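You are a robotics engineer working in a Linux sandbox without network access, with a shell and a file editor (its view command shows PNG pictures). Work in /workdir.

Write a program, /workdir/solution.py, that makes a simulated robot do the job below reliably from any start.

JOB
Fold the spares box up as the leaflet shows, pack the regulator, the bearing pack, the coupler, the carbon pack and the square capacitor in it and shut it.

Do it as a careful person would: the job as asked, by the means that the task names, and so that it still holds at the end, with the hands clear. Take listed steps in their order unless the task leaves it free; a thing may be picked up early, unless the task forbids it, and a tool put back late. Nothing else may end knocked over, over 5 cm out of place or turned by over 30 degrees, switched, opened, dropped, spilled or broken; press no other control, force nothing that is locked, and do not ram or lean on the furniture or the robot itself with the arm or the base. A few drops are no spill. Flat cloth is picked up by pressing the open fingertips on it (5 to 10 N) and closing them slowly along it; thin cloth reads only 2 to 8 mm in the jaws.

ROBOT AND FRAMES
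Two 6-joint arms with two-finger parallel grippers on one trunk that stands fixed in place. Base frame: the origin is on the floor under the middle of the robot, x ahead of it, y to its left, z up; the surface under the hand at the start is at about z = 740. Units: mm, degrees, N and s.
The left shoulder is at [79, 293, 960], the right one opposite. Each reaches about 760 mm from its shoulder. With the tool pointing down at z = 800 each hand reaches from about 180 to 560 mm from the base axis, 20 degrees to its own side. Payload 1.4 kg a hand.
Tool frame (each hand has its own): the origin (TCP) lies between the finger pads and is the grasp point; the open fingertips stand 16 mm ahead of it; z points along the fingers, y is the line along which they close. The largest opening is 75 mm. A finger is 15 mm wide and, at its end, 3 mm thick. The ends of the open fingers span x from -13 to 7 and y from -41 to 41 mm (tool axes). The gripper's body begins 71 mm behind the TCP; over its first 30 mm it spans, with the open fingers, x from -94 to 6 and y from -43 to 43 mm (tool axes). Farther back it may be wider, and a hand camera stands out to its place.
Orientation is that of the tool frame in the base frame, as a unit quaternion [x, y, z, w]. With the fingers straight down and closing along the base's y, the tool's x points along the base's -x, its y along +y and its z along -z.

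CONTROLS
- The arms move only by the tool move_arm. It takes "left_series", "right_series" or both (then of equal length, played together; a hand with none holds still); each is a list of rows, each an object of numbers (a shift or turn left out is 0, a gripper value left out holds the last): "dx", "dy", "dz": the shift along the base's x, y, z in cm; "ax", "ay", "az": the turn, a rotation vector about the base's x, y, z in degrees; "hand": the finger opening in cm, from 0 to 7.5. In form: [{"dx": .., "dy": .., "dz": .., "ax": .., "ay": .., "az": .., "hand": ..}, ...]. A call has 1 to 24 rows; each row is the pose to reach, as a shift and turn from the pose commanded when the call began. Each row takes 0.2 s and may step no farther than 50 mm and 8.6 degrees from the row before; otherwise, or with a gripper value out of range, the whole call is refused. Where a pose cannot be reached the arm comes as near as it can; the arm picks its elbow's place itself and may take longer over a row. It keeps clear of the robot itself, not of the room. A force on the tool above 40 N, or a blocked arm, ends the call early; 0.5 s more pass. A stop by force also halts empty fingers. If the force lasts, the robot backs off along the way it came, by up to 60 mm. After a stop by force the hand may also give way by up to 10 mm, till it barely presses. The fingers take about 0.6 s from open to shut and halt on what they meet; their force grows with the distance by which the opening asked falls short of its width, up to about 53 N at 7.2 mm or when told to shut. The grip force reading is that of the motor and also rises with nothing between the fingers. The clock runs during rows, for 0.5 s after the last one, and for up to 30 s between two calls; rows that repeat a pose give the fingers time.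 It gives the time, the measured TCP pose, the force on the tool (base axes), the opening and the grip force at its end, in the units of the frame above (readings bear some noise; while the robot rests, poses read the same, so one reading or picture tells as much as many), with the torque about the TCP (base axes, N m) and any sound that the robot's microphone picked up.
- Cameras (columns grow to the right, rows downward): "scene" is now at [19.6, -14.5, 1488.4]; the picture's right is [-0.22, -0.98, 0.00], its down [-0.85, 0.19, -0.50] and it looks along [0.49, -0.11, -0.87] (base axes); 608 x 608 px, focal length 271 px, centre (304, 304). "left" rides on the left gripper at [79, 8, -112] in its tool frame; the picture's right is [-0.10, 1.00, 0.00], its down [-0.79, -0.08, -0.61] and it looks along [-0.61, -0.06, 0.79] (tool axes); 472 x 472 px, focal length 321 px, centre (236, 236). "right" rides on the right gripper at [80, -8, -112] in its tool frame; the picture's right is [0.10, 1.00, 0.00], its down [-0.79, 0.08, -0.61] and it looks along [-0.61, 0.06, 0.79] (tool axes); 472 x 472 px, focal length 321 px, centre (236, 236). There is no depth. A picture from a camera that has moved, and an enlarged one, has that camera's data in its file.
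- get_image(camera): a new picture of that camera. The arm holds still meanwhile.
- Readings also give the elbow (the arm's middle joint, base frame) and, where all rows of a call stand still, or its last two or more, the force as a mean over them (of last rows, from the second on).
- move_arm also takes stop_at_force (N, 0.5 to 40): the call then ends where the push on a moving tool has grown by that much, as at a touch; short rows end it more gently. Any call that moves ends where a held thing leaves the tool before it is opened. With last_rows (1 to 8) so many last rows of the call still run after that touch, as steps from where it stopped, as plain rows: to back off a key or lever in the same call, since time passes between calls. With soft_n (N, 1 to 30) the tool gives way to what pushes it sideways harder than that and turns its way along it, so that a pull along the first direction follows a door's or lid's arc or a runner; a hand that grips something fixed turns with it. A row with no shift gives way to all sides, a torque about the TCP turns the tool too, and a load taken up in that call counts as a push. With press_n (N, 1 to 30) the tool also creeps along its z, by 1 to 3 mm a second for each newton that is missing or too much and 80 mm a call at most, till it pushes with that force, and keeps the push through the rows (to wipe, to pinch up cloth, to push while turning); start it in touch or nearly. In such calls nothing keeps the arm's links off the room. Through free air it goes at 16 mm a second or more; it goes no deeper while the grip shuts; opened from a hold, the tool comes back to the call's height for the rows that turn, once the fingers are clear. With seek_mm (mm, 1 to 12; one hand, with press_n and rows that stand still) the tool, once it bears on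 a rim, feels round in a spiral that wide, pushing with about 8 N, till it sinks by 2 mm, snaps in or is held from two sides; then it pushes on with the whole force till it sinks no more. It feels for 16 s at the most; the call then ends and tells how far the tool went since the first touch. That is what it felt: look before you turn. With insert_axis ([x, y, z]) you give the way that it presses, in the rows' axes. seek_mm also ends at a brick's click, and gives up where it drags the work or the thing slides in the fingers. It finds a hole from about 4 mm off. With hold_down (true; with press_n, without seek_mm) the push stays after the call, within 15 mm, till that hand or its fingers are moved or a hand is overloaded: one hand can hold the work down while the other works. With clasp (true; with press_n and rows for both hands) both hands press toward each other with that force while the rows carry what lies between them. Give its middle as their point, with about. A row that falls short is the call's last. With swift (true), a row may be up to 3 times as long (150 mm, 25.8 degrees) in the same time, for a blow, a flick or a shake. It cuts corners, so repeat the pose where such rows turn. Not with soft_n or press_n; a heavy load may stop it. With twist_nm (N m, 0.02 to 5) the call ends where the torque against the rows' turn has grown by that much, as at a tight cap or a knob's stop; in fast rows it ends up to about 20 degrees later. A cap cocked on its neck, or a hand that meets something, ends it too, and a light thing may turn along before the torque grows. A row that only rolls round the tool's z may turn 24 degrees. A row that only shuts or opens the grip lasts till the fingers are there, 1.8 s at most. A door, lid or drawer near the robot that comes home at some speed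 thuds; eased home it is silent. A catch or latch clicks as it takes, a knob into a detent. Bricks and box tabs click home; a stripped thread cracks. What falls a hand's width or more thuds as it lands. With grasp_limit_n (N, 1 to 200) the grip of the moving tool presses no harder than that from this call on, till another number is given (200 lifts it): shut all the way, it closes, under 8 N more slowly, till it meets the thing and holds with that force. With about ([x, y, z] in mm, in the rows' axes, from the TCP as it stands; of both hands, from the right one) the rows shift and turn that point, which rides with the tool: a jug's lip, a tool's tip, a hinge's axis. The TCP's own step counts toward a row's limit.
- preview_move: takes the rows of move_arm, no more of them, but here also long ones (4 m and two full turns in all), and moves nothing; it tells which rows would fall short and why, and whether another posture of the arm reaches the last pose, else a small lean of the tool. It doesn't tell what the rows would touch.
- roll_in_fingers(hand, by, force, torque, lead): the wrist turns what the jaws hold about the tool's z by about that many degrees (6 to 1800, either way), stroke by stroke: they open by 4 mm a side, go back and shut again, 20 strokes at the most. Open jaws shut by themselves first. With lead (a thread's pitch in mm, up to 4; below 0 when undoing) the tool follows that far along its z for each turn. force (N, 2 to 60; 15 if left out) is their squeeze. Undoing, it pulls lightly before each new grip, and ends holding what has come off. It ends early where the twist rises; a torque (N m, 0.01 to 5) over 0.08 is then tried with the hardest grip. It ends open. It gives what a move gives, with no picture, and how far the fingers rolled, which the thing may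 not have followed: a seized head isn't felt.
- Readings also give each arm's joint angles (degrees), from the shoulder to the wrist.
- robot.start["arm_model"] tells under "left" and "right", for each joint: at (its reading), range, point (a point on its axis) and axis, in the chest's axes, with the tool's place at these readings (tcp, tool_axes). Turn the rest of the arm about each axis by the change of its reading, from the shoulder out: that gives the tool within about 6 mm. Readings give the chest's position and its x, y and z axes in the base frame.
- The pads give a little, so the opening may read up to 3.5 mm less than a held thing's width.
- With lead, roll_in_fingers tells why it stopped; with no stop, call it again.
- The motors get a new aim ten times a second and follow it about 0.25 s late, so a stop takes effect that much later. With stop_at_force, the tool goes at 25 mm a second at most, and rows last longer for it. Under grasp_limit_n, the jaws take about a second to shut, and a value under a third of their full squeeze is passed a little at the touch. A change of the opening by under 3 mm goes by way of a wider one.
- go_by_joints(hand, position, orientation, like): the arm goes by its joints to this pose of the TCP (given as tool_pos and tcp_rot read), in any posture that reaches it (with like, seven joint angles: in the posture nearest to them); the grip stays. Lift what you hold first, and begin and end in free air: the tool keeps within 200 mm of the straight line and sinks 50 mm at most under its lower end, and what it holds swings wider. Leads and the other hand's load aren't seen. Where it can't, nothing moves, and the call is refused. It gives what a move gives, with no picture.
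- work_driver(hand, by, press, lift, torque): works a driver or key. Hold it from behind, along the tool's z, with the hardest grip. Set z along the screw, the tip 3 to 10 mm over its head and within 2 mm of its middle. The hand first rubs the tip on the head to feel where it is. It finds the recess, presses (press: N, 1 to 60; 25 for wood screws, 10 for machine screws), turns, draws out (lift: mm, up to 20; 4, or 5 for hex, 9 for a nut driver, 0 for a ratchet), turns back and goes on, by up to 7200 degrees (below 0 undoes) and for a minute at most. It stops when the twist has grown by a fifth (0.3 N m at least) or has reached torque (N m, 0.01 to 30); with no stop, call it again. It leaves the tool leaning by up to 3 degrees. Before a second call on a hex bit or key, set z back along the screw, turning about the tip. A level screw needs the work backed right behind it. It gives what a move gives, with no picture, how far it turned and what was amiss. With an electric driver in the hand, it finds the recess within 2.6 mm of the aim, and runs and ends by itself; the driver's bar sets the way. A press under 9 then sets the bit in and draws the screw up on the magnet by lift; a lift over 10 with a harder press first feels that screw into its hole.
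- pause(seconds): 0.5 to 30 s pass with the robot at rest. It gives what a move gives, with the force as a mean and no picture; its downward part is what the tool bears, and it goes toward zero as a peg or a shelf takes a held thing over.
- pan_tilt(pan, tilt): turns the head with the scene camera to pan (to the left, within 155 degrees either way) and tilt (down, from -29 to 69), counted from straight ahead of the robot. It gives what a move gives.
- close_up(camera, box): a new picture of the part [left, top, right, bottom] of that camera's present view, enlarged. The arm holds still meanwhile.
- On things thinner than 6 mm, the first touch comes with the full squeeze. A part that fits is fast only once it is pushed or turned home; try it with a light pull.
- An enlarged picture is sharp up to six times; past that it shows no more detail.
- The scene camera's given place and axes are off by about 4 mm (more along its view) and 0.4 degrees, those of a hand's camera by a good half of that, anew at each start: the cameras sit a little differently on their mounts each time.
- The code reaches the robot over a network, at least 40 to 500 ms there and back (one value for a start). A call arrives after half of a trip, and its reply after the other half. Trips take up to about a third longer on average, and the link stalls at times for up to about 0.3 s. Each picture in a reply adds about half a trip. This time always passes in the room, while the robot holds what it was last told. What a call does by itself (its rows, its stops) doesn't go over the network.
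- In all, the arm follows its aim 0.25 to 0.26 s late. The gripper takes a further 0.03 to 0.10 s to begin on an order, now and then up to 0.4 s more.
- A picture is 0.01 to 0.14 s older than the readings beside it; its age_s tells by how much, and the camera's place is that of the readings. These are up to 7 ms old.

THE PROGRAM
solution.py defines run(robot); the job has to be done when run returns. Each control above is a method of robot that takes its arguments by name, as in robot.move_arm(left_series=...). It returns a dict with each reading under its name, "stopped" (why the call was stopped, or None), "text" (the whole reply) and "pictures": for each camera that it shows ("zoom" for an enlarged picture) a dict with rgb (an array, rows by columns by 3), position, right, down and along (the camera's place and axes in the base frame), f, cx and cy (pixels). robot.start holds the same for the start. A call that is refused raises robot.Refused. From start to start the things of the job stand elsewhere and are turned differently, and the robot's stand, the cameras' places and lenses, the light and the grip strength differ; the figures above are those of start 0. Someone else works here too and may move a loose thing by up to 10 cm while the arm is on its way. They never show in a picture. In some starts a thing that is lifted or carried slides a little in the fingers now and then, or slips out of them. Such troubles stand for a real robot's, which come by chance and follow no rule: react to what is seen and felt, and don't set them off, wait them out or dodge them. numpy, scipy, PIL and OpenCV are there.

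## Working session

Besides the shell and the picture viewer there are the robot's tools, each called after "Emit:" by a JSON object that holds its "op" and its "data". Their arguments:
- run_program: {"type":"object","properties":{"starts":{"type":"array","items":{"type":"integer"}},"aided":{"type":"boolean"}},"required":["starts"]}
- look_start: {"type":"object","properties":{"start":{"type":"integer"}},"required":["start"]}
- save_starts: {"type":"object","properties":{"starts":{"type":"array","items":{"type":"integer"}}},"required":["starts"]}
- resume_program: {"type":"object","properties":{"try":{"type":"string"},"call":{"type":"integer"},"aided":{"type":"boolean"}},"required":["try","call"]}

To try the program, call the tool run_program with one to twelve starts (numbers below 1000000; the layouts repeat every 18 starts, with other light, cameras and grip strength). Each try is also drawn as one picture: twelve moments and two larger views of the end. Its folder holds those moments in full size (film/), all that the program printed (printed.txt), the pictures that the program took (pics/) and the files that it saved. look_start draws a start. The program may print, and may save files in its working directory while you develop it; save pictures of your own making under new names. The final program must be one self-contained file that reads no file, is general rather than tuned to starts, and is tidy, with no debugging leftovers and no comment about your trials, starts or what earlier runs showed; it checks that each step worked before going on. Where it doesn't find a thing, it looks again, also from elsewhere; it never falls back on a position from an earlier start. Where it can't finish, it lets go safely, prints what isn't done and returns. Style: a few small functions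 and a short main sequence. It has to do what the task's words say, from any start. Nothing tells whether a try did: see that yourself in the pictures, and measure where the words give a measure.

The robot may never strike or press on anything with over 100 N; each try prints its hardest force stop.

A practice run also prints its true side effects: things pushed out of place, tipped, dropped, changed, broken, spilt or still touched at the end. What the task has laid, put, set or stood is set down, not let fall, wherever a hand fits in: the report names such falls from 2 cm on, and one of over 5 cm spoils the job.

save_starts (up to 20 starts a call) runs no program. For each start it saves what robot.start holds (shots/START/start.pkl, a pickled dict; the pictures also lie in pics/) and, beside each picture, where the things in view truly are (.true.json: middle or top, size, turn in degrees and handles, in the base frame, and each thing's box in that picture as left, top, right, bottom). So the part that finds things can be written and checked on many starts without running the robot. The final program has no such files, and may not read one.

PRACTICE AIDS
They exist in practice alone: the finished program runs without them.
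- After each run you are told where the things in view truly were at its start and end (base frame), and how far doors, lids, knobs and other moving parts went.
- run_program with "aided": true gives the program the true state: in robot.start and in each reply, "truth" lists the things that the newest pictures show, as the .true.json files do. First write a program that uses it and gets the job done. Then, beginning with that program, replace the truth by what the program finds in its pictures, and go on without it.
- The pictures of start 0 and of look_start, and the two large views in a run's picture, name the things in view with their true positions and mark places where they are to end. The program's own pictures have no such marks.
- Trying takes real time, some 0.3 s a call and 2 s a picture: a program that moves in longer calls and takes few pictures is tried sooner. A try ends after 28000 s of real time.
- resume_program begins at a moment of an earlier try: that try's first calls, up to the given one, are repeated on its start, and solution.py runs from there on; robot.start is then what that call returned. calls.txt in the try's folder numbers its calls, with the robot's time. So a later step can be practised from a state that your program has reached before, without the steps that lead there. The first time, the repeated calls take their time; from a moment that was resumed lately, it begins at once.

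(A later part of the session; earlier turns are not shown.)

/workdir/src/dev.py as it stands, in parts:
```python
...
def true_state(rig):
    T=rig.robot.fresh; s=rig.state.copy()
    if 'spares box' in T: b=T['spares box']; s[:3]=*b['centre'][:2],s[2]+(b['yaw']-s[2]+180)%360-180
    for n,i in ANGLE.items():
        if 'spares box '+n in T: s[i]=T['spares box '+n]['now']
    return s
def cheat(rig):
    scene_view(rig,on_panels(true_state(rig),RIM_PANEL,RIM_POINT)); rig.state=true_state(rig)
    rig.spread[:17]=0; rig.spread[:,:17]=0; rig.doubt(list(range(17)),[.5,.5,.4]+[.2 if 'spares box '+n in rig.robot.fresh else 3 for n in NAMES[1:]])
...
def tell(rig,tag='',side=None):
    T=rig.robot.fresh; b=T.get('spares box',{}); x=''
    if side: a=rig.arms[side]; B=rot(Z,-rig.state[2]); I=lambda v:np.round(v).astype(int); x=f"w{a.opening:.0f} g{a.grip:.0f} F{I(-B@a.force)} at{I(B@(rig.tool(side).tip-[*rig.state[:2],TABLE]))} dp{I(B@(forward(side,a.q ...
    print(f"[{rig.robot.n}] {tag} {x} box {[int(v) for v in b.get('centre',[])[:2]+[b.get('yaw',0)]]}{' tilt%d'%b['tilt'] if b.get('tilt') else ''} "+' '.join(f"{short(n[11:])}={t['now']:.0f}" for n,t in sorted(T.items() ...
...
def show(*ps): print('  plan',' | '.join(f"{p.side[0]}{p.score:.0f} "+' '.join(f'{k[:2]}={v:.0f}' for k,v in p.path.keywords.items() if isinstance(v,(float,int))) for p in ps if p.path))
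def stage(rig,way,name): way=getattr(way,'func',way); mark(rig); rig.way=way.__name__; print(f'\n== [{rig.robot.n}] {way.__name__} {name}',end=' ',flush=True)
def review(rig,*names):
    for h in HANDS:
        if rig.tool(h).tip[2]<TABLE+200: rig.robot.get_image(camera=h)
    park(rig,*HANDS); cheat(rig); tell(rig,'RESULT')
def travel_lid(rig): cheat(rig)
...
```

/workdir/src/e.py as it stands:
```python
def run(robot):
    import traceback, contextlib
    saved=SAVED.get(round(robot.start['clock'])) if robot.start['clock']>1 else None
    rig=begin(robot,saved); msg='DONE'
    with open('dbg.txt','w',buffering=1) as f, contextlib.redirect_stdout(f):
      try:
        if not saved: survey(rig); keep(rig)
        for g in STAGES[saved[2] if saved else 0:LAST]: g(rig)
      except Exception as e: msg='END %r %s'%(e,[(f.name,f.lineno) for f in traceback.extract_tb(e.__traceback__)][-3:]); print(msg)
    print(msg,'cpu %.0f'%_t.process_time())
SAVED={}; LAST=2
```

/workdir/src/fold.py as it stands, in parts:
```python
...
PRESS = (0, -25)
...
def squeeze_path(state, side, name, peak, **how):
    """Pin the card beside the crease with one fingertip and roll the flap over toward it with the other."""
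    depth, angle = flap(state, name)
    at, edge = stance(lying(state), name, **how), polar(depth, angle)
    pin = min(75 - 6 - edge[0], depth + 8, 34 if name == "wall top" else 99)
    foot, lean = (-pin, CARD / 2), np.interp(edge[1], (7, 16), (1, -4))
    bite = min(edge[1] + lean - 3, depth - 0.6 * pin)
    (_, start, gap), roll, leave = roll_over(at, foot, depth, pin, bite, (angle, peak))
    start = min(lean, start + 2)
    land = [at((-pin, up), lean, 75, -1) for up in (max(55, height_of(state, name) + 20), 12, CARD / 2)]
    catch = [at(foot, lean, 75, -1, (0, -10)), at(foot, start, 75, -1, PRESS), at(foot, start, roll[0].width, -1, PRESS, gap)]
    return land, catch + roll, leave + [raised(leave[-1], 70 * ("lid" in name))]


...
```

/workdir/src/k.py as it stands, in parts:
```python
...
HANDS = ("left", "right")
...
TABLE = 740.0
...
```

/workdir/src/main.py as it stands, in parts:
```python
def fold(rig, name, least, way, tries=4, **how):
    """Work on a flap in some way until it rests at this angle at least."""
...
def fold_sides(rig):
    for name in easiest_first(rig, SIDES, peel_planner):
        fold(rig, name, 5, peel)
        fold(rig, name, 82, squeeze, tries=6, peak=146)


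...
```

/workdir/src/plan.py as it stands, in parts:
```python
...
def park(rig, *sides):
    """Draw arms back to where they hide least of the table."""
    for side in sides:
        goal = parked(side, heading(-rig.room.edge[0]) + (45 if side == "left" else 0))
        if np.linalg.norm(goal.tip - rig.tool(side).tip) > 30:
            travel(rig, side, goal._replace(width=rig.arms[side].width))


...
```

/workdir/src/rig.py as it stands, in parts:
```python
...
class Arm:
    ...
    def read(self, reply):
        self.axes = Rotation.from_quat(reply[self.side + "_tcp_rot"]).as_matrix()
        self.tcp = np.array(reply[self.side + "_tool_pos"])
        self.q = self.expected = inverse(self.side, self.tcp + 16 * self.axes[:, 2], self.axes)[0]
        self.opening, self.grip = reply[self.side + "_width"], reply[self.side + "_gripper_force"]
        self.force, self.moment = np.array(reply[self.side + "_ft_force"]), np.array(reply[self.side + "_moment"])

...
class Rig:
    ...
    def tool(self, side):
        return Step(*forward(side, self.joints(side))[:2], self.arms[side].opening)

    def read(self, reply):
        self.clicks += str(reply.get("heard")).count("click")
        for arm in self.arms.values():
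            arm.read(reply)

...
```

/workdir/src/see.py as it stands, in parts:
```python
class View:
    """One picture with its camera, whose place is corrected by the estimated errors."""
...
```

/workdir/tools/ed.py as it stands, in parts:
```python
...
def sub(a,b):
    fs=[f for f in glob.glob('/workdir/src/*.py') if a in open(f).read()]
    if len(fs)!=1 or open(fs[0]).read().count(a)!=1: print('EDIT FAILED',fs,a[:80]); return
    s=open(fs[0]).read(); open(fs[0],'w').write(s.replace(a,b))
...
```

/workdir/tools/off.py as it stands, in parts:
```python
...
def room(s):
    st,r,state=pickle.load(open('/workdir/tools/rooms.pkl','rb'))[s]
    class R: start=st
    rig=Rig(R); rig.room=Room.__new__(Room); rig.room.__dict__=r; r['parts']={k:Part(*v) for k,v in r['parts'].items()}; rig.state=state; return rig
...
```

```bash
cd /workdir; cat src/survey.py src/pack.py; cat b.sh; ls tools; cat tools/d.sh tools/t.py tools/ed.py
```

```text
def grid(low, high, cell, height=TABLE):
    x, y = np.mgrid[low[0]:high[0]:cell, low[1]:high[1]:cell]
    return np.dstack([x, y, np.full(x.shape, height)])


def seen_on(view, state, points):
    """The logarithms of the colours that a picture shows at a grid of points, and where it shows any."""
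    pixels = view.project(state, points)
    return np.log(sample(view.smooth, pixels, 0) + 8), sample(view.hidden(state), pixels, 1) == 0


def opened(mask, size):
    return cv2.morphologyEx(mask.astype(np.uint8), cv2.MORPH_OPEN, np.ones((size, size))) > 0


def largest(mask):
    labels = cv2.connectedComponents(mask.astype(np.uint8))[1]
    return mask & (labels == np.bincount(labels[mask], minlength=1).argmax())


def inwards(mask):
    return cv2.distanceTransform(mask.astype(np.uint8), cv2.DIST_L2, 5)


CELL = 4
MAP = grid((-200, -1000), (1200, 1000), CELL)


def cells_of(points):
    cell = np.clip(np.round((points - MAP[0, 0])[..., :2] / CELL), 0, np.subtract(MAP.shape[:2], 1)).astype(int)
    return cell[..., 0], cell[..., 1]


class Room:
    """The table as the head sees it: its near edge, its walls, the card, and whatever else stands on it."""

    def __init__(self, view, state):
        colour, self.known = seen_on(view, state, MAP)
        red, green, blue = cv2.GaussianBlur(colour, (0, 0), 1).transpose(2, 0, 1)
        near = self.known & (MAP[..., 0] > 200) & (np.hypot(MAP[..., 0], MAP[..., 1]) < 800)
        bare = near & (red - green < np.quantile((red - green)[near], 0.2))
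        redder, browner = (shade - np.median(shade[bare]) for shade in (red - green, red - blue))
        seeds = 1 * opened(abs(redder) < 0.045, 3) + 2 * opened(abs(redder) > 0.08, 2)
        regions = cv2.watershed(np.exp(colour).clip(0, 255).astype(np.uint8), np.where(self.known, seeds, 2).astype(np.int32))
        self.bare = opened(regions == 1, 3)
        self.square_up(MAP[opened(self.bare, 7) & (MAP[..., 0] > PLATE[1][0])])
        self.card = largest(opened(self.known & (browner > 0.3) & (self.inside_edge(MAP) > 8) & (self.off_walls(MAP) > 8), 3))
        self.open = (cv2.GaussianBlur((self.bare | self.card) * 1.0, (0, 0), 35 / CELL) > 0.3) & (self.inside_edge(MAP) > 0)
        self.parts, self.clear = {}, np.full(self.bare.shape, 999.0)

    def square_up(self, cells):
        """Find the rectangle whose sides the bare table follows farthest."""
        ways = rot(Z, np.arange(0, 360, 0.5)) @ X
        ahead = cells[::2] @ ways.T
        ends = np.sort(ahead, axis=0)[-8]
        length = (ahead > ends - 12).sum(0) * 2 * CELL**2 / 12
        sides = np.arange(0, 720, 180) + length.reshape(4, -1).sum(0).argmax()
        front = sides[ends[sides].argmin()]
        self.edge = ways[front], ends[front]
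        self.walls = [(ways[i], ends[i]) for i in sides if i != front and length[i] > 300]

    def chart(self, covered):
        """Note how far each cell is from the things that must be left alone."""
        taken = opened(self.known & ~self.bare & ~covered & (self.inside_edge(MAP) > 12) & (self.off_walls(MAP) > 12), 5)
        self.clear = CELL * (inwards(~taken) - inwards(taken))

    def inside_edge(self, points):
        return self.edge[1] - points @ self.edge[0]

    def off_walls(self, points):
        return np.min([end - points @ way for way, end in self.walls + [(Z, 3000)]], axis=0)

    def distance(self, points):
        """The distance to the walls and to other things, taken to rise at 60 degrees from where they are seen to begin."""
        return np.minimum(self.off_walls(points), 0.87 * self.clear[cells_of(points)] + 0.5 * (points[..., 2] - TABLE))

    def things(self):
        parts = list(self.parts.values())
        return (np.array([part.centre for part in parts]),
                np.array([np.hypot(*part.size[:2]) / 2 - 4 for part in parts])) if parts else None


def find_blank(room):
    """The place and turn at which the flat blank covers the most card and the least bare table."""
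    found, worth = [], (room.card * 1.0 - room.bare).astype(np.float32)
    for yaw in np.arange(-180, 180, 2) + heading(room.edge[0]) % 360:
        shape = panel_at(grid((-340, -340), (341, 341), CELL) @ rot(Z, yaw)) >= 0
        cover = cv2.filter2D(worth, -1, shape.astype(np.float32), borderType=cv2.BORDER_CONSTANT)
        found.append((cover.max(), *MAP.reshape(-1, 3)[cover.argmax(), :2], yaw))
    return max(found)[1:]


# The parts in their order: length, width and height of the body, colour, and place in the box.
Kind = namedtuple("Kind", "size colour berth")
KINDS = {"regulator": Kind((44, 44, 21), "white", (-46, 38)), "bearing pack": Kind((40, 40, 18), "blue", (-48, -34)),
         "coupler": Kind((40, 40, 17), "black", (4, 0)), "carbon pack": Kind((50, 28, 20), "green", (46, -36)),
         "square capacitor": Kind((38, 20, 28), "black", (49, 40))}
Part = namedtuple("Part", "centre yaw size score", defaults=(1,))


def corners_of(name, part):
    ring = polar(0.5, np.arange(0, 360, 15)) if name == "coupler" else span(-0.5, 0.5, -0.5, 0.5)
    return part.centre + np.array([(x, y, z) for x, y in ring for z in (-0.5, 0.5)]) * part.size @ rot(Z, part.yaw).T


def likeness(colour, cell, tint):
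    """How much each cell of a map looks like a part of this colour, from 0 to 1."""
    red, green, blue = colour.transpose(2, 0, 1)
    ground = cv2.medianBlur((colour * 45).astype(np.uint8), int(60 / cell) * 2 + 1) / 45
    lighter, grey = green - ground[..., 1], np.interp(np.ptp(colour, axis=2), (0.3, 0.42), (1, 0))
    plain = {"white": np.interp(lighter, (0.05, 0.2), (0, 1)) * grey, "black": np.interp(lighter, (-0.45, -0.2), (1, 0)) * grey}
    if tint in plain:
        return plain[tint]
    greener = green - red - np.maximum(ground[..., 1] - ground[..., 0], 0.05)
    hue = np.minimum(blue - green - 0.12, 2 * greener) if tint == "blue" else np.minimum(greener, green - blue + 0.15)
    hue = np.interp(hue, (0.08, 0.2), (0, 1))
    return np.maximum(hue, sum(plain.values()) * (inwards(~opened(hue > 0.5, int(6 / cell))) < 15 / cell))


def edge_ways(image, strong):
    """For each cell, how sharp an edge runs there, split by the way that it faces."""
    dx, dy = np.gradient(np.atleast_3d(image), axis=(0, 1))
    ways = np.dstack([(dx * dx - dy * dy).sum(2), 2 * (dx * dy).sum(2)])
    return ways / (np.linalg.norm(ways, axis=2, keepdims=True) + strong**2)


def stencil(name, part, eye, cell, half):
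    """What a part looks like in a level map through its middle: its outline's edges, and its colour inside but not around."""
    sight = corners_of(name, part) - eye
    spots = (eye + sight * (part.centre[2] - eye[2]) / sight[:, 2:] - part.centre)[:, 1::-1] / cell + half
    shape = np.zeros((2 * half + 1,) * 2, np.uint8)
    cv2.fillConvexPoly(shape, cv2.convexHull((spots * 16).astype(np.int32)), 1, shift=4)
    edges, around = edge_ways(cv2.GaussianBlur(shape * 1.0, (0, 0), 1), 1), (shape == 0) & (inwards(shape == 0) < 7 / cell)
    return np.dstack([edges / np.linalg.norm(edges, axis=2).sum(), shape / shape.sum() - around / around.sum()])


def sightings(rig, view, name, about, radius, cell=1.0):
    """The places near a point of the table where a part may lie, the best fit first."""
    size, half, slack = KINDS[name].size, int(52 / cell), int(14 / cell)
    points = grid(about - radius - 70, about + radius + 70, cell, TABLE + size[2] / 2)
    colour, known = seen_on(view, rig.state, points)
    marks = np.dstack([edge_ways(colour, 0.06), likeness(colour, cell, KINDS[name].colour)]) * known[..., None]
    blobs = cv2.GaussianBlur(marks[..., 2], (0, 0), 11 / cell) - cv2.GaussianBlur(marks[..., 2], (0, 0), 24 / cell)
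    blobs *= (np.linalg.norm((points - about)[..., :2], axis=2) < radius) & rig.room.open[cells_of(points)]
    for part in (part for key, part in rig.room.parts.items() if key != name):
        blobs *= np.linalg.norm(points - part.centre, axis=2) > 22
    peaks = np.argwhere((blobs == cv2.dilate(blobs, np.ones((slack, slack)))) & (blobs > 0.1))
    found, eye = [], view.pose(rig.state)[0]
    for i, j in peaks:
        near, fits = marks[i - half - slack:i + half + slack + 1, j - half - slack:j + half + slack + 1].astype(np.float32), []
        for yaw in [0] if name == "coupler" else range(0, 90 if size[0] == size[1] else 180, int(4 * cell)):
            shape = stencil(name, Part(points[i, j], yaw, size), eye, cell, half).astype(np.float32)
            _, score, _, (dj, di) = cv2.minMaxLoc(cv2.matchTemplate(near, shape, cv2.TM_CCORR))
            fits.append(Part(points[i + di - slack, j + dj - slack], yaw, size, score / 2))
        found.append(best(fits))
    return sorted(found, key=lambda part: -part.score)


def lookouts(rig):
    """Pictures of the table in reach: from the head, then from each hand and the head as the arms swing about."""
    reach = MAP[rig.room.bare & (np.min([np.linalg.norm(MAP - BASE[side], axis=2) for side in HANDS], axis=0) < 800)
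                & (MAP[..., 0] > PLATE[1][0])]
    yield scene_view(rig, reach)
    for side, pan in product(HANDS, (-25, 25)):
        lookout = Step(*forward(side, np.array([pan, -5, 5, 80, 0, 0]))[:2], 75)
        if ease(rig, side, [lookout], card_spots(rig.state)) > 0:
            travel(rig, side, lookout)
            views = hand_view(rig, side), scene_view(rig, reach)
            park(rig, side)
            yield from views


def locate(rig, name):
    """Find a part anywhere on the table."""
    for view in lookouts(rig):
        found = [part for rough in sightings(rig, view, name, np.array([450, 0, TABLE]), 680, 2.5)[:3] if rough.score > 0.25
                 for part in sightings(rig, scene_view(rig, rough.centre[None]) if view.camera == "scene" else view, name, rough.centre, 25)]
        [note(rig, f"{name[:3]} {part.score:.2f}", part=(name, part)) for part in sorted(found, key=lambda p: -p.score)[:1]]
        if found and best(found).score > 0.45:
            rig.room.parts[name] = best(found)
            return
    raise Trouble(f"the {name} is not to be seen")


def survey(rig):
    """Draw the arms back and find the table, the blank and the parts."""
    for side, pan in zip(HANDS, (-5, -45)):
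        rig.move(side, [parked(side, pan)], 40)
    for _ in range(2):
        rig.overview = View(rig, "scene", rig.robot.get_image(camera="scene")["pictures"]["scene"])
        rig.room = Room(rig.overview, rig.state)
        park(rig, *HANDS)
    rig.state[PLACE] = find_blank(rig.room)
    for name in reversed(KINDS):
        locate(rig, name)
    covered = CELL * inwards(panel_at((MAP - (*rig.state[:2], 0)) @ rot(Z, rig.state[2])) < 0) < 14
    rig.room.chart(covered | (cdist(MAP.reshape(-1, 3), rig.room.things()[0]).min(1) < 48).reshape(covered.shape))
    if look(rig, "scene") < 60:
        raise Trouble("the blank is not to be seen")


def reach_path(state, side, part, spare, lean, turn, twist=0, tilt=0, short=0, goal=None, goals=None):
    """Jaws come down on both sides of a part, where it lies or where it is to lie."""
    axes = rot(Z, part.yaw + turn + twist) @ rot(Y, -lean) @ rot(Z, tilt) @ DOWN
    foot = part.centre - part.size[2] / 2 * Z if goals is None else goals[np.int_(goal)]
    up = max(7, part.size[2] - 16) + abs(lean) / 16 + np.abs(tilt) / 6
    tip = foot + (9 - np.asarray(short))[..., None] * axes[..., 2] * (1, 1, 0) + np.multiply.outer(up, Z)
    low = Step(tip, axes, min(75, max(part.size[:2]) + spare))
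    return [raised(drawn_back(low, 45), 45), raised(drawn_back(low, 15), 30), low],


LEANS = (-15, 0, 12, 22, 30, 36)
SQUARE = dict(turn=(0, 90, 180, 270), twist=(0, -8, 8))
ANYHOW = dict(SQUARE, twist=range(-40, 41, 8), tilt=(0, -20, 20), short=(0, 5, 10))


@contextmanager
def ignoring(rig, *names):
    """Leave parts out of the things to keep clear of."""
    parts = rig.room.parts
    rig.room.parts = {name: part for name, part in parts.items() if name not in names}
    try:
        yield parts[names[0]]
    finally:
        rig.room.parts = parts


def plan_carry(rig, state, name, goals=None):
    """The easiest plans to take a part up and to set it down level, in its berth or else at one of some places."""
    found, packing = [], goals is None
    goals, takes = (berth(state, name), SQUARE) if packing else (goals, ANYHOW)
    takes = dict(takes, turn=range(0, 360, 10), twist=[0]) if name == "coupler" else takes
    puts = dict(SQUARE if packing else dict(turn=range(0, 360, 15)), goal=range(len(goals)))
    with ignoring(rig, name) as part:
        for side, lean in product(HANDS, LEANS if packing else LEANS + (43, 48, 52, 55)):
            pick = put = plans(rig, state, partial(reach_path, part=part, lean=lean, spare=30), takes, sides=[side])[0]
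            if pick.score > -15:
                how = dict(part=part._replace(yaw=state[2]), lean=lean, spare=8, tilt=pick.path.keywords.get("tilt", 0), goals=goals)
                put = plans(rig, state, partial(reach_path, **how), puts, sides=[side])[0]
            found.append((min(pick.score, put.score, 8) - abs(lean - 15) / 8, (pick, put)))
    return max(found, key=lambda way: way[0])[1]


def aim_at(rig, name, part, pick):
    """Hover over a part until it is seen to lie still where the jaws are aimed, and tell where that is."""
    planned = part
    for tries in range(5):
        head = pick.path(rig.state, part=part)[0][0]
        rig.move(pick.side, [head], 15) if tries else travel(rig, pick.side, head)
        seen = sight_part(rig, pick.side, name, part)
        period = 90 if part.size[0] == part.size[1] else 180
        twist = (name != "coupler") * ((seen.yaw - planned.yaw + period / 2) % period - period / 2)
        if np.linalg.norm(seen.centre - planned.centre) > 30 or abs(twist) > 15:
            break
        part, moved = seen._replace(yaw=planned.yaw + twist), np.linalg.norm(seen.centre - part.centre)
        if tries and moved < 4:
            return part
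    raise Trouble(f"the {name} has moved")


def sight_part(rig, side, name, part):
    found = sightings(rig, hand_view(rig, side), name, part.centre, 45)
    [note(rig, f"hand {name[:3]} {part.score:.2f}", part=(name, part)) for part in found]
    if not found or found[0].score < 0.35:
        raise Trouble(f"the {name} is not under the hand")
    return found[0]


def carry(rig, name, pick, place):
    """Take a part up and set it down elsewhere."""
    side, arm = pick.side, rig.arms[pick.side]
    show(pick, place)
    if worst((pick, place)) < -15:
        raise Trouble(f"the {name} is out of reach")

    def holding(steps, pace, rest=0):
        rig.move(side, [step._replace(width=0) for step in steps], pace, grip=25, rest=rest)
        note(rig, f"w{arm.opening:.0f}")
        if arm.opening < 12:
            raise Trouble(f"the {name} is not in the jaws")
    with ignoring(rig, name) as part:
        high, low, down = pick.path(rig.state, part=aim_at(rig, name, part, pick))[0]
        rig.move(side, [low, down], 12)
        holding([down], 12, rest=12)
        holding([low, high], 20)
        high, low, down = place.path(rig.state)[0]
        travel(rig, side, high._replace(width=0), grip=25)
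        holding([low, down, down._replace(force=-2 * Z)], 10)
        rig.move(side, [step._replace(width=arm.opening + 12) for step in [down] * 4 + [low, high]], 12)
    goal = place.path.keywords["goals"][int(place.path.keywords["goal"])]
    turned = place.path.keywords["turn"] + place.path.keywords.get("twist", 0) - pick.path.keywords["turn"]
    rig.room.parts[name] = part._replace(centre=goal + part.size[2] / 2 * Z, yaw=rig.state[2] + turned)
    after_carry(rig, side, name)


def to_box(rig, points, stops=()):
    """How far spots on the table are from the box, seen from above, where it stands and on its way through some stops."""
    stops = np.array([rig.state[PLACE]] * 2 + list(stops))
    states = [placed(rig.state, place) for place in np.unique(np.linspace(stops[:-1], stops[1:], 5).reshape(-1, 3), axis=0)]
    return np.min([cdist(points[:, :2], np.r_[on_panels(state, SPOT_PANEL, SPOTS), [state[PLACE]]][:, :2]).min(1) for state in states], 0)


def to_shoulders(spots):
    return cdist(spots, list(BASE.values()))


def free_places(rig, name):
    """The places where a part would lie clear of everything else."""
    spots, others = MAP[::5, ::5].reshape(-1, 3), [part.centre for key, part in rig.room.parts.items() if key != name]
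    return spots[(rig.room.distance(spots) > 50) & (rig.room.inside_edge(spots) > 45) & rig.room.known[cells_of(spots)]
                 & (cdist(spots, others).min(1) > 72) & (to_shoulders(spots).min(1) < 700) & (to_box(rig, spots) > 50)]


def clear_away(rig, name, stops):
    """Set a part aside if it lies on the blank or in the way that the box is to take."""
    spots = np.r_[[rig.room.parts[name].centre], free_places(rig, name)]
    worth = (np.minimum(to_box(rig, spots, stops), 65) + 2 * np.minimum(to_box(rig, spots), 65)
             - np.linalg.norm(spots - spots[0], axis=1) / 25 - np.maximum(to_shoulders(spots).min(1), 640) / 6)
    spots = spots[np.argsort(-worth)[:min(60, np.sum(worth > worth[0] + 15))]]
    for first in range(0, len(spots), 5):
        team = plan_carry(rig, rig.state, name, spots[first:first + 5])
        if worst(team) > -2:
            return carry(rig, name, *team)


def berth(state, name):
    R, t = panel_frames(state)["floor"]
    return (t + R @ (*KINDS[name].berth, CARD / 2))[None]


def pack_planner(rig):
    """A planner for reaching every part's place in the box with a hand that leans little."""
    def planner(state):
        firm = Plan(rig.room.inside_edge(panel_frames(state)["floor"][1]) - 95, None, None)
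        return [firm] + [plans(rig, state, partial(reach_path, part=part._replace(yaw=state[2]), lean=22, spare=8, goals=berth(state, name)),
                               dict(SQUARE, goal=[0]), sides=[min(HANDS, key=lambda side: np.linalg.norm(BASE[side] - part.centre))])[0]
                         for name, part in rig.room.parts.items()]
    return planner


def pack(rig, name):
    """Put a part in its place in the box, or else where it can be taken up in a better way."""
    team = plan_carry(rig, rig.state, name)
    if worst(team) > -2:
        carry(rig, name, *team)
        rig.packed.append(name)
    else:
        spots = free_places(rig, name)
        spots = spots[np.argsort(to_shoulders(spots).max(1) - 2 * np.minimum(to_box(rig, spots), 90))]
        carry(rig, name, *plan_carry(rig, rig.state, name, spots[:36:3]))
cd /workdir; cat src/k.py src/box.py src/rig.py src/see.py src/plan.py src/survey.py src/fold.py src/push.py src/swing.py src/lid.py src/pack.py src/main.py src/dev.py src/e.py > solution.py; python3 tools/chk.py
__pycache__
chk.py
d.sh
dry.py
ed.py
end.py
flatfit.py
force.py
fric.py
j.py
kin0.py
l.py
lay.py
map.py
off.py
rooms.pkl
sv.py
t.py
tips.py
top.py
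top2.py
u.py
v.py
# d.sh RUN [pattern] [width]
for d in /workdir/runs/$1*; do echo "#### $(basename $d)"; cat $d/dbg.txt | tr '\n' ' ' | sed 's/==/\n/g; s/  */ /g; s/ ;//g' | grep -v "clear_away [a-z ]*$" | grep -E "${2:-.}" | cut -c1-${3:-420}; done
# t.py RUN n0 n1 hand panel : tool pose in the panel's crease frame
exec(open('/workdir/tools/off.py').read())
a=sys.argv[1:]; run=glob.glob(f'/workdir/runs/{a[0]}*')[0]; h=a[3]; name=[n for n in NAMES if short(n)==a[4]][0]; T={}
for l in open(run+'/log.jsonl'):
    d=json.loads(l); F={t['name']:t for t in d.get('truth',[])}; T.update(F)
    if int(a[1])<=d['n']<=int(a[2]) and h+'_tool_pos' in d:
        s=np.array(d['state']); b=T['spares box']; s[:3]=*b['centre'][:2],b['yaw']
        arm=Arm(h,d); tip,R=forward(h,arm.q+s[ERROR[h]])[:2]; gt,gR=forward(h,np.array(d['arms'][h]['goal'])+s[ERROR[h]])[:2]
        par,out,cr,_=PANELS[name]; S,t=panel_frames(lying(s))[par]; B=S@np.c_[out,np.cross(out,Z),Z]; o=t+S@middle_of(name)
        y=R[:,1]*np.sign(R[:,1]@B[:,0]); P=lambda p:np.round((p-o)@B,1)[[0,2]]
        le=lambda R:np.degrees(np.arctan2(-R[:,2]@B[:,0],-R[2,2])); sk=lambda R:np.degrees(np.arcsin(R[:,2]@B[:,1]))
        print(d['n'],f"out{P(tip+y*arm.opening/2)} in{P(tip-y*arm.opening/2)} lean{le(R):.1f}/{le(gR):.1f} sk{sk(R):.0f}/{sk(gR):.0f} w{arm.opening:.0f} g{arm.grip:.0f} F{np.round(-arm.force@B).astype(int)} M{np.array(d[h+'_moment'])@B[:,1]:.1f} dp{np.round((tip-gt)@B).astype(int)} a={F.get('spares box '+name,{}).get('now')}")
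import glob
def sub(a,b):
    fs=[f for f in glob.glob('/workdir/src/*.py') if a in open(f).read()]
    if len(fs)!=1 or open(fs[0]).read().count(a)!=1: print('EDIT FAILED',fs,a[:80]); return
    s=open(fs[0]).read(); open(fs[0],'w').write(s.replace(a,b))
def redef(name,text):
    "replace a top-level def/class (up to the next top-level statement)"
    import re
    pat=re.compile(r'^(?:@\w+\n)?(?:def|class) %s\b.*?\n(?=\n\n\S|\Z)'%name,re.S|re.M)
    fs=[f for f in glob.glob('/workdir/src/*.py') if pat.search(open(f).read())]
    if len(fs)!=1: print('REDEF FAILED',name,fs); return
    s=open(fs[0]).read(); open(fs[0],'w').write(pat.sub(lambda m:text.lstrip('\n'),s,1))
```

```bash
cd /workdir; cat > /tmp/e1.py <<'EOF'
exec(open('/workdir/tools/ed.py').read())
sub('''    catch = [at(foot, lean, 75, -1, (0, -10)), at(foot, start, 75, -1, PRESS), at(foot, start, roll[0].width, -1, PRESS, gap)]''',
'''    press = 0, np.interp(angle, (25, 35), (-23, -16))
    catch = [at(foot, lean, 75, -1, (0, -10)), at(foot, start, 75, -1, press), at(foot, start, roll[0].width, -1, press, gap)]''')
sub('fold(rig, name, 5, peel)','fold(rig, name, 11, peel)')
sub('''        if rig.tool(h).tip[2]<TABLE+200: rig.robot.get_image(camera=h)
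''','''        if rig.tool(h).tip[2]<TABLE+200: rig.robot.tag='review'; rig.robot.get_image(camera=h); rig.state=true_state(rig)
''')
sub("park(rig,*HANDS); cheat(rig); tell(rig,'RESULT')","park(rig,*HANDS); rig.robot.tag='review'; cheat(rig); tell(rig,'RESULT')")
EOF
python3 /tmp/e1.py; cat tools/off.py tools/v.py; ls runs/075_start12 runs/075_start12/pics | head -40; cat runs/075_start12/pics/$(ls runs/075_start12/pics | grep json | tail -1) | head -c 900
```

```text
import glob,pickle,time,sys,os
exec(open('/workdir/solution.py').read())
os.chdir('/tmp')
def load(run,n):
    class R: start={'truth':[]}; Refused=Exception
    return begin(R,(run,n))
def room(s):
    st,r,state=pickle.load(open('/workdir/tools/rooms.pkl','rb'))[s]
    class R: start=st
    rig=Rig(R); rig.room=Room.__new__(Room); rig.room.__dict__=r; r['parts']={k:Part(*v) for k,v in r['parts'].items()}; rig.state=state; return rig
UV=lambda p:(int((p[0]+p[1])/2**.5),int((p[0]-p[1])/2**.5))
import sys; sys.path.insert(0,'/workdir/tools')
from u import *
import os
# usage: v.py run pattern cols size [first] [last]
a=sys.argv[1:]; run=sorted(glob.glob(f'/workdir/runs/{a[0]}*'))[-1] if a[0]!='-' else sorted(glob.glob('/workdir/runs/*'))[-1]
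fs=[f for f in sorted(glob.glob(f'{run}/pics/*.png')) if any(k in os.path.basename(f) for k in a[1].split(',')) and '000_' not in f]
fs=fs[int(a[4]) if len(a)>4 else 0:int(a[5]) if len(a)>5 else None]
mont(fs,int(a[2]),int(a[3]),labels=[os.path.basename(f)[:-4] for f in fs])
runs/075_start12:
calls.txt
dbg.txt
film
film.png
log.jsonl
marks.pkl
pics
printed.txt
room.pkl
solution.py

runs/075_start12/pics:
000_left.json
000_left.png
000_right.json
000_right.png
000_scene.json
000_scene.png
004_scene.json
004_scene.png
005_scene.json
005_scene.png
006_zoom.json
006_zoom.png
007_zoom.json
007_zoom.png
008_zoom.json
008_zoom.png
009_zoom.json
009_zoom.png
011_zoom.json
011_zoom.png
012_zoom.json
012_zoom.png
013_zoom.json
013_zoom.png
014_zoom.json
014_zoom.png
015_zoom.json
{"position": [14.0, -19.5, 1484.5], "right": [-0.3088, -0.9511, 0.0], "down": [-0.851, 0.2763, -0.4467], "along": [0.4249, -0.1379, -0.8947], "f": 829.7, "cx": 241.8, "cy": 327.1, "age_s": 0.112}
```

```bash
cd /workdir; df -h . | tail -1; du -sh runs; cat >> src/dev.py <<'EOF'
_vi=View.__init__
def _v(s,rig,camera,picture):
    _vi(s,rig,camera,picture); r=rig.robot
    if isinstance(r,Spy) and hasattr(rig,'state') and r.n and not OFFLINE:
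        if 'views' not in r.__dict__: r.views=open('views.pkl','wb')
        pickle.dump(dict(n=r.n,camera=camera,pic=dict(picture,rgb=cv2.imencode('.png',np.asarray(picture['rgb']))[1]),arms={h:(a.q,a.opening) for h,a in rig.arms.items()},
                         state=rig.state,spread=rig.spread,truth=r.fresh,way=getattr(rig,'way',''),name=getattr(rig,'name',''),tag=r.__dict__.pop('tag',''),parts={k:tuple(v) for k,v in rig.room.parts.items()} if hasattr(rig,'room') else {}),r.views); r.views.flush()
View.__init__=_v; OFFLINE=False
EOF
sed -i 's/rig.way=way.__name__;/rig.way=way.__name__; rig.name=name;/' src/dev.py; sed -i 's/^os.chdir/OFFLINE=True; os.chdir/' tools/off.py; sed -i 's/LAST=2/LAST=9/' src/e.py; sh b.sh; cat tools/dry.py | head -50
```

```text
/dev/vda        252G   16G   66G  20% /
15G	runs
# kinematic dry run: dry.py layout...
exec(open('/workdir/tools/off.py').read())
import traceback
class Fake:
    n=0; fresh={}
    def pause(s,**k): pass
def send(s,side,aims,grip):
    a=s.arms[side]; q=np.array([q for q,w in aims]); s.rows+=len(aims)+3
    a.q=a.expected=a.told=a.goal; a.opening=max(a.width,30 if grip==25 and len(s.room.parts)<5 else 0); a.grip=10
Rig.send=send
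def mv(s,side,steps,*a,**k):
    q,sl,w,_=postures(side,steps); f=freedom(s,side,q,w,None,standing(s,other(side))).min()
    if f<-6 or sl.min()<0: print(f'!!{sys._getframe(1).f_code.co_name} {side[0]} free{f:.0f} slack{sl.min():.0f}',end=' ')
    _move(s,side,steps,*a,**k)
Rig.move=mv
look=tell=note=mark=after_carry=locate=lambda *a,**k:99
sight_part=lambda rig,side,name,part:part
def stage(rig,way,name):
    way=getattr(way,'func',way)
    if way.__name__!='clear_away': rig.way=way.__name__
    rig.tag=f'{way.__name__[:5]}:{short(name)}'
def show(*ps):
  if worst(ps)<3 or 'tilt' in getattr(ps[0].path,'keywords',()): rig.slid=0; print(rig.tag,''.join(f"{p.side[0]}{p.score:.0f}" for p in ps if p.side)+(f"@{ps[0].path.keywords['lean']}{[int(ps[0].path.keywords.get(k,0)) for k in ('twist','tilt','short')] if 'tilt' in ps[0].path.keywords and ps[0].score<15 else ''}" if ps[0].path and 'spare' in ps[0].path.keywords else ''),end=' ',flush=True)
def withdraw(rig): rig.failed=1
def travel_lid(rig): rig.state=with_angles(rig.state,{'back wall':90,'lid':58})
def review(rig,*names):
    park(rig,*HANDS)
    if not names: rig.slid=1; print(f'>{rig.state[2]:.0f}',end=''); return
    if rig.failed: raise SystemError('stuck')
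    n=names[0]; a=rig.state[ANGLE[n]]
    rig.state=with_angles(rig.state,dict(peel={n:13},push_ear={n:88},bow={n:20},raise_wall={n:40},roll_wall={'front wall':90,'wall top':85,'inner wall':95},grab={n:43},shut={n:92},squeeze={n:69,'front wall':15} if n=='wall top' else {n:70} if n=='lid flap' else {n:50 if a<30 else 88})[rig.way])
for s in map(int,sys.argv[1:]):
    rig=room(s); rig.robot=Fake(); rig.rows=rig.failed=rig.slid=0; rig.way=''; t=time.time(); print('##',s,end=' '); park(rig,*HANDS)
    try:
        for f in STAGES: rig.tag=rig.way=f.__name__; f(rig)
    except Exception as e: print('END',repr(e),[(f.name,f.lineno) for f in traceback.extract_tb(e.__traceback__)][-2:])
    print(f'cpu {time.time()-t:.0f} sim {rig.rows/5:.0f}',flush=True)
```

Emit:
{"op": "run_program", "data": {"starts": [12,0,5], "aided": true}}

```text
start 12: the program ran to its end; ended at 1108 s after 509 calls; force stops 2, the hardest at 42 N; side effects: none; picture: runs/076_start12/film.png
truly, at the start (base frame, mm): spares box middle [421.0, -156.0, 741.0], turned 153.0 degrees; regulator middle [669.0, -109.0, 756.0], turned -48.0 degrees; spares box inside top [420.0, -157.0, 743.0], turned 153.0 degrees; bearing pack middle [592.0, 174.0, 749.0], turned 11.0 degrees; coupler middle [712.0, -67.0, 750.0], turned 134.0 degrees; carbon pack middle [556.0, 54.0, 750.0], turned 9.0 degrees; square capacitor middle [629.0, 18.0, 757.0], turned -178.0 degrees; spares box back wall middle [373.0, -250.0, 741.0], turned to -0.0 degrees (shut 90.0, open 0.0); spares box left back ear middle [476.0, -302.0, 741.0], turned to 0.0 degrees (shut 90.0, open 0.0); spares box lid middle [327.0, -339.0, 741.0], turned to 0.0 degrees (shut 90.0, open 0.0); spares box right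 back ear middle [270.0, -197.0, 741.0], turned to 0.0 degrees (shut 90.0, open 0.0); spares box left side middle [524.0, -209.0, 741.0], turned to 0.0 degrees (shut 90.0, open 0.0); spares box right side middle [318.0, -103.0, 741.0], turned to 0.0 degrees (shut 90.0, open 0.0); spares box left lid wing middle [419.0, -390.0, 741.0], turned to 0.0 degrees (shut 90.0, open 0.0); spares box right lid wing middle [232.0, -294.0, 741.0], turned to 0.0 degrees (shut 90.0, open 0.0); spares box front wall middle [469.0, -62.0, 741.0], turned to -0.0 degrees (shut 90.0, open 0.0)
truly, at the end (base frame, mm): spares box middle [368.0, -117.0, 742.0], turned 157.0 degrees; regulator middle [669.0, -109.0, 756.0], turned -48.0 degrees; spares box inside top [367.0, -119.0, 743.0], turned 157.0 degrees; bearing pack middle [592.0, 174.0, 749.0], turned 11.0 degrees; coupler middle [712.0, -67.0, 750.0], turned 134.0 degrees; carbon pack middle [560.0, 99.0, 750.0], turned -8.0 degrees; square capacitor middle [629.0, 18.0, 757.0], turned -178.0 degrees; yellow pole coil middle [207.0, -580.0, 755.0], turned -140.0 degrees; spares box lid flap middle [250.0, -395.0, 742.0], turned to 0.2 degrees (shut 90.0, open 0.0); blue pole coil middle [152.0, -635.0, 755.0], turned -129.0 degrees; red pole coil middle [270.0, -643.0, 755.0], turned -144.0 degrees; spares box lid middle [287.0, -307.0, 741.0], turned to 0.1 degrees (shut 90.0, open 0.0); spares box right lid wing middle [189.0, -269.0, 742.0], turned to 0.1 degrees (shut 90.0, open 0.0); spares box left lid wing middle [383.0, -351.0, 742.0], turned to 0.2 degrees (shut 90.0, open 0.0); red pole coil middle [214.0, -698.0, 755.0], turned -127.0 degrees; yellow pole coil middle [332.0, -705.0, 755.0], turned -135.0 degrees
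truly, parts that move: spares box back wall turns from 90 (shut) to 0 (open) degrees: -0 at the start, -1.4 to 0.3 on the way, 0 at the end; spares box left back ear turns from 90 (shut) to 0 (open) degrees: 0 at the start, -11.2 to 149.5 on the way, 82.4 at the end; spares box lid turns from 90 (shut) to 0 (open) degrees: 0 at the start, -0.2 to 0.1 on the way, 0.1 at the end; spares box right back ear turns from 90 (shut) to 0 (open) degrees: 0 at the start, -21.7 to 168.5 on the way, 93.3 at the end; spares box left side turns from 90 (shut) to 0 (open) degrees: 0 at the start, 0 to 139.9 on the way, 83 at the end; spares box right side turns from 90 (shut) to 0 (open) degrees: 0 at the start, 0 to 143.9 on the way, 85.4 at the end; spares box left lid wing turns from 90 (shut) to 0 (open) degrees: 0 at the start, 0 to 0.2 on the way, 0.2 at the end; spares box right lid wing turns from 90 (shut) to 0 (open) degrees: 0 at the start, 0 to 0.2 on the way, 0.1 at the end
END Trouble('the wall top does not stay folded') [('run', 1731), ('fold_front', 1617), ('fold', 1563)] cpu 54

start 0: the program ran to its end; ended at 1105 s after 547 calls; force stops 2, the hardest at 40 N; side effects: none; picture: runs/076_start0/film.png
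truly, at the start (base frame, mm): spares box middle [326.0, -203.0, 741.0], turned 116.0 degrees; regulator middle [687.0, -154.0, 756.0], turned 138.0 degrees; spares box inside top [325.0, -204.0, 743.0], turned 116.0 degrees; bearing pack middle [620.0, 15.0, 749.0], turned 155.0 degrees; coupler middle [550.0, 172.0, 750.0], turned -149.0 degrees; carbon pack middle [649.0, 89.0, 750.0], turned 154.0 degrees; square capacitor middle [391.0, 28.0, 757.0], turned -9.0 degrees; spares box front wall middle [421.0, -156.0, 741.0], turned to -0.0 degrees (shut 90.0, open 0.0); spares box left side middle [378.0, -306.0, 741.0], turned to 0.0 degrees (shut 90.0, open 0.0); spares box wall top middle [445.0, -143.0, 741.0], turned to -0.0 degrees (shut 90.0, open 0.0); spares box left front ear middle [474.0, -258.0, 741.0], turned to -0.0 degrees (shut 90.0, open 0.0); spares box back wall middle [231.0, -250.0, 741.0], turned to -0.0 degrees (shut 90.0, open 0.0); spares box inner wall middle [469.0, -131.0, 741.0], turned to 0.0 degrees (shut 90.0, open 0.0); spares box right side middle [275.0, -99.0, 741.0], turned to 0.0 degrees (shut 90.0, open 0.0); spares box left back ear middle [283.0, -353.0, 741.0], turned to 0.0 degrees (shut 90.0, open 0.0); spares box right front ear middle [371.0, -52.0, 741.0], turned to -0.0 degrees (shut 90.0, open 0.0)
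truly, at the end (base frame, mm): spares box middle [344.0, -257.0, 742.0], turned 4.0 degrees; regulator middle [687.0, -154.0, 756.0], turned 138.0 degrees; spares box inside top [344.0, -255.0, 743.0], turned 4.0 degrees; bearing pack middle [620.0, 15.0, 749.0], turned 155.0 degrees; coupler middle [550.0, 172.0, 750.0], turned -149.0 degrees; carbon pack middle [649.0, 89.0, 750.0], turned 154.0 degrees; square capacitor middle [479.0, 143.0, 757.0], turned -7.0 degrees; spares box left front ear middle [280.0, -341.0, 772.0], turned to 86.9 degrees (shut 90.0, open 0.0); spares box inner wall middle [354.0, -398.0, 779.0], turned to 1.7 degrees (shut 90.0, open 0.0); yellow pole coil middle [137.0, -580.0, 755.0], turned -140.0 degrees; spares box wall top middle [353.0, -386.0, 755.0], turned to 50.4 degrees (shut 90.0, open 0.0); spares box left side middle [247.0, -263.0, 765.0], turned to 74.7 degrees (shut 90.0, open 0.0); red pole coil middle [199.0, -643.0, 755.0], turned -144.0 degrees; spares box front wall middle [352.0, -362.0, 747.0], turned to 12.2 degrees (shut 90.0, open 0.0); blue pole coil middle [81.0, -635.0, 755.0], turned -129.0 degrees; spares box right front ear middle [413.0, -333.0, 766.0], turned to 84.6 degrees (shut 90.0, open 0.0)
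truly, parts that move: spares box front wall turns from 90 (shut) to 0 (open) degrees: -0 at the start, -0.1 to 90.5 on the way, 12.2 at the end; spares box left side turns from 90 (shut) to 0 (open) degrees: 0 at the start, 0 to 143.8 on the way, 74.7 at the end; spares box wall top turns from 90 (shut) to 0 (open) degrees: -0 at the start, -1.9 to 88 on the way, 50.4 at the end; spares box left front ear turns from 90 (shut) to 0 (open) degrees: -0 at the start, -21.6 to 154.6 on the way, 86.9 at the end; spares box back wall turns from 90 (shut) to 0 (open) degrees: -0 at the start, -1.7 to 4.7 on the way, -0 at the end; spares box inner wall turns from 90 (shut) to 0 (open) degrees: 0 at the start, -1.5 to 14.8 on the way, 1.7 at the end; spares box right side turns from 90 (shut) to 0 (open) degrees: 0 at the start, 0 to 147.6 on the way, 88.1 at the end; spares box left back ear turns from 90 (shut) to 0 (open) degrees: 0 at the start, -21.6 to 157.6 on the way, 86.6 at the end
END Trouble('the wall top does not stay folded') [('run', 1731), ('fold_front', 1617), ('fold', 1563)] cpu 64

start 5: the program ran to its end; ended at 189 s after 83 calls; force stops 0; side effects: none; picture: runs/076_start5/film.png
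truly, at the start (base frame, mm): spares box middle [293.0, -178.0, 741.0], turned 105.0 degrees; regulator middle [404.0, 62.0, 756.0], turned 53.0 degrees; spares box inside top [291.0, -178.0, 743.0], turned 105.0 degrees; bearing pack middle [528.0, -106.0, 749.0], turned 90.0 degrees; coupler middle [483.0, 199.0, 750.0], turned -28.0 degrees; carbon pack middle [524.0, 20.0, 750.0], turned -108.0 degrees; square capacitor middle [629.0, 114.0, 757.0], turned 180.0 degrees; spares box front wall middle [395.0, -151.0, 741.0], turned to -0.0 degrees (shut 90.0, open 0.0); spares box wall top middle [422.0, -144.0, 741.0], turned to -0.0 degrees (shut 90.0, open 0.0); spares box inner wall middle [448.0, -137.0, 741.0], turned to 0.0 degrees (shut 90.0, open 0.0); spares box right front ear middle [368.0, -39.0, 741.0], turned to -0.0 degrees (shut 90.0, open 0.0); spares box left front ear middle [426.0, -263.0, 741.0], turned to -0.0 degrees (shut 90.0, open 0.0); spares box right side middle [264.0, -66.0, 741.0], turned to 0.0 degrees (shut 90.0, open 0.0); spares box left side middle [322.0, -290.0, 741.0], turned to 0.0 degrees (shut 90.0, open 0.0); spares box back wall middle [191.0, -205.0, 741.0], turned to -0.0 degrees (shut 90.0, open 0.0); spares box left back ear middle [220.0, -316.0, 741.0], turned to 0.0 degrees (shut 90.0, open 0.0)
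truly, at the end (base frame, mm): spares box middle [293.0, -178.0, 741.0], turned 105.0 degrees; regulator middle [522.0, 135.0, 756.0], turned -76.0 degrees; spares box inside top [291.0, -178.0, 743.0], turned 105.0 degrees; bearing pack middle [622.0, -164.0, 749.0], turned 121.0 degrees; coupler middle [483.0, 199.0, 750.0], turned -28.0 degrees; carbon pack middle [524.0, 20.0, 750.0], turned -108.0 degrees; square capacitor middle [629.0, 114.0, 757.0], turned 180.0 degrees; yellow pole coil middle [101.0, -545.0, 755.0], turned -140.0 degrees; red pole coil middle [164.0, -607.0, 755.0], turned -144.0 degrees; spares box left back ear middle [220.0, -316.0, 741.0], turned to 0.0 degrees (shut 90.0, open 0.0); blue pole coil middle [46.0, -600.0, 755.0], turned -129.0 degrees; yellow pole coil middle [226.0, -669.0, 755.0], turned -135.0 degrees; spares box left side middle [322.0, -290.0, 741.0], turned to 0.0 degrees (shut 90.0, open 0.0); red pole coil middle [108.0, -662.0, 755.0], turned -127.0 degrees; spares box back wall middle [191.0, -205.0, 741.0], turned to -0.0 degrees (shut 90.0, open 0.0)
truly, parts that move: spares box front wall turns from 90 (shut) to 0 (open) degrees: -0 at the start, -0 to -0 on the way, -0 at the end; spares box wall top turns from 90 (shut) to 0 (open) degrees: -0 at the start, -0 to -0 on the way, -0 at the end; spares box inner wall turns from 90 (shut) to 0 (open) degrees: 0 at the start, 0 to 0 on the way, 0 at the end; spares box right front ear turns from 90 (shut) to 0 (open) degrees: -0 at the start, -0 to -0 on the way, -0 at the end; spares box left front ear turns from 90 (shut) to 0 (open) degrees: -0 at the start, -0 to -0 on the way, -0 at the end; spares box right side turns from 90 (shut) to 0 (open) degrees: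 0 at the start, 0 to 0 on the way, 0 at the end; spares box left side turns from 90 (shut) to 0 (open) degrees: 0 at the start, 0 to 0 on the way, 0 at the end; spares box back wall turns from 90 (shut) to 0 (open) degrees: -0 at the start, -0 to -0 on the way, -0 at the end
END Trouble('the carbon pack could not be moved') [('run', 1731), ('clear_table', 1592), ('handle', 1587)] cpu 20
```

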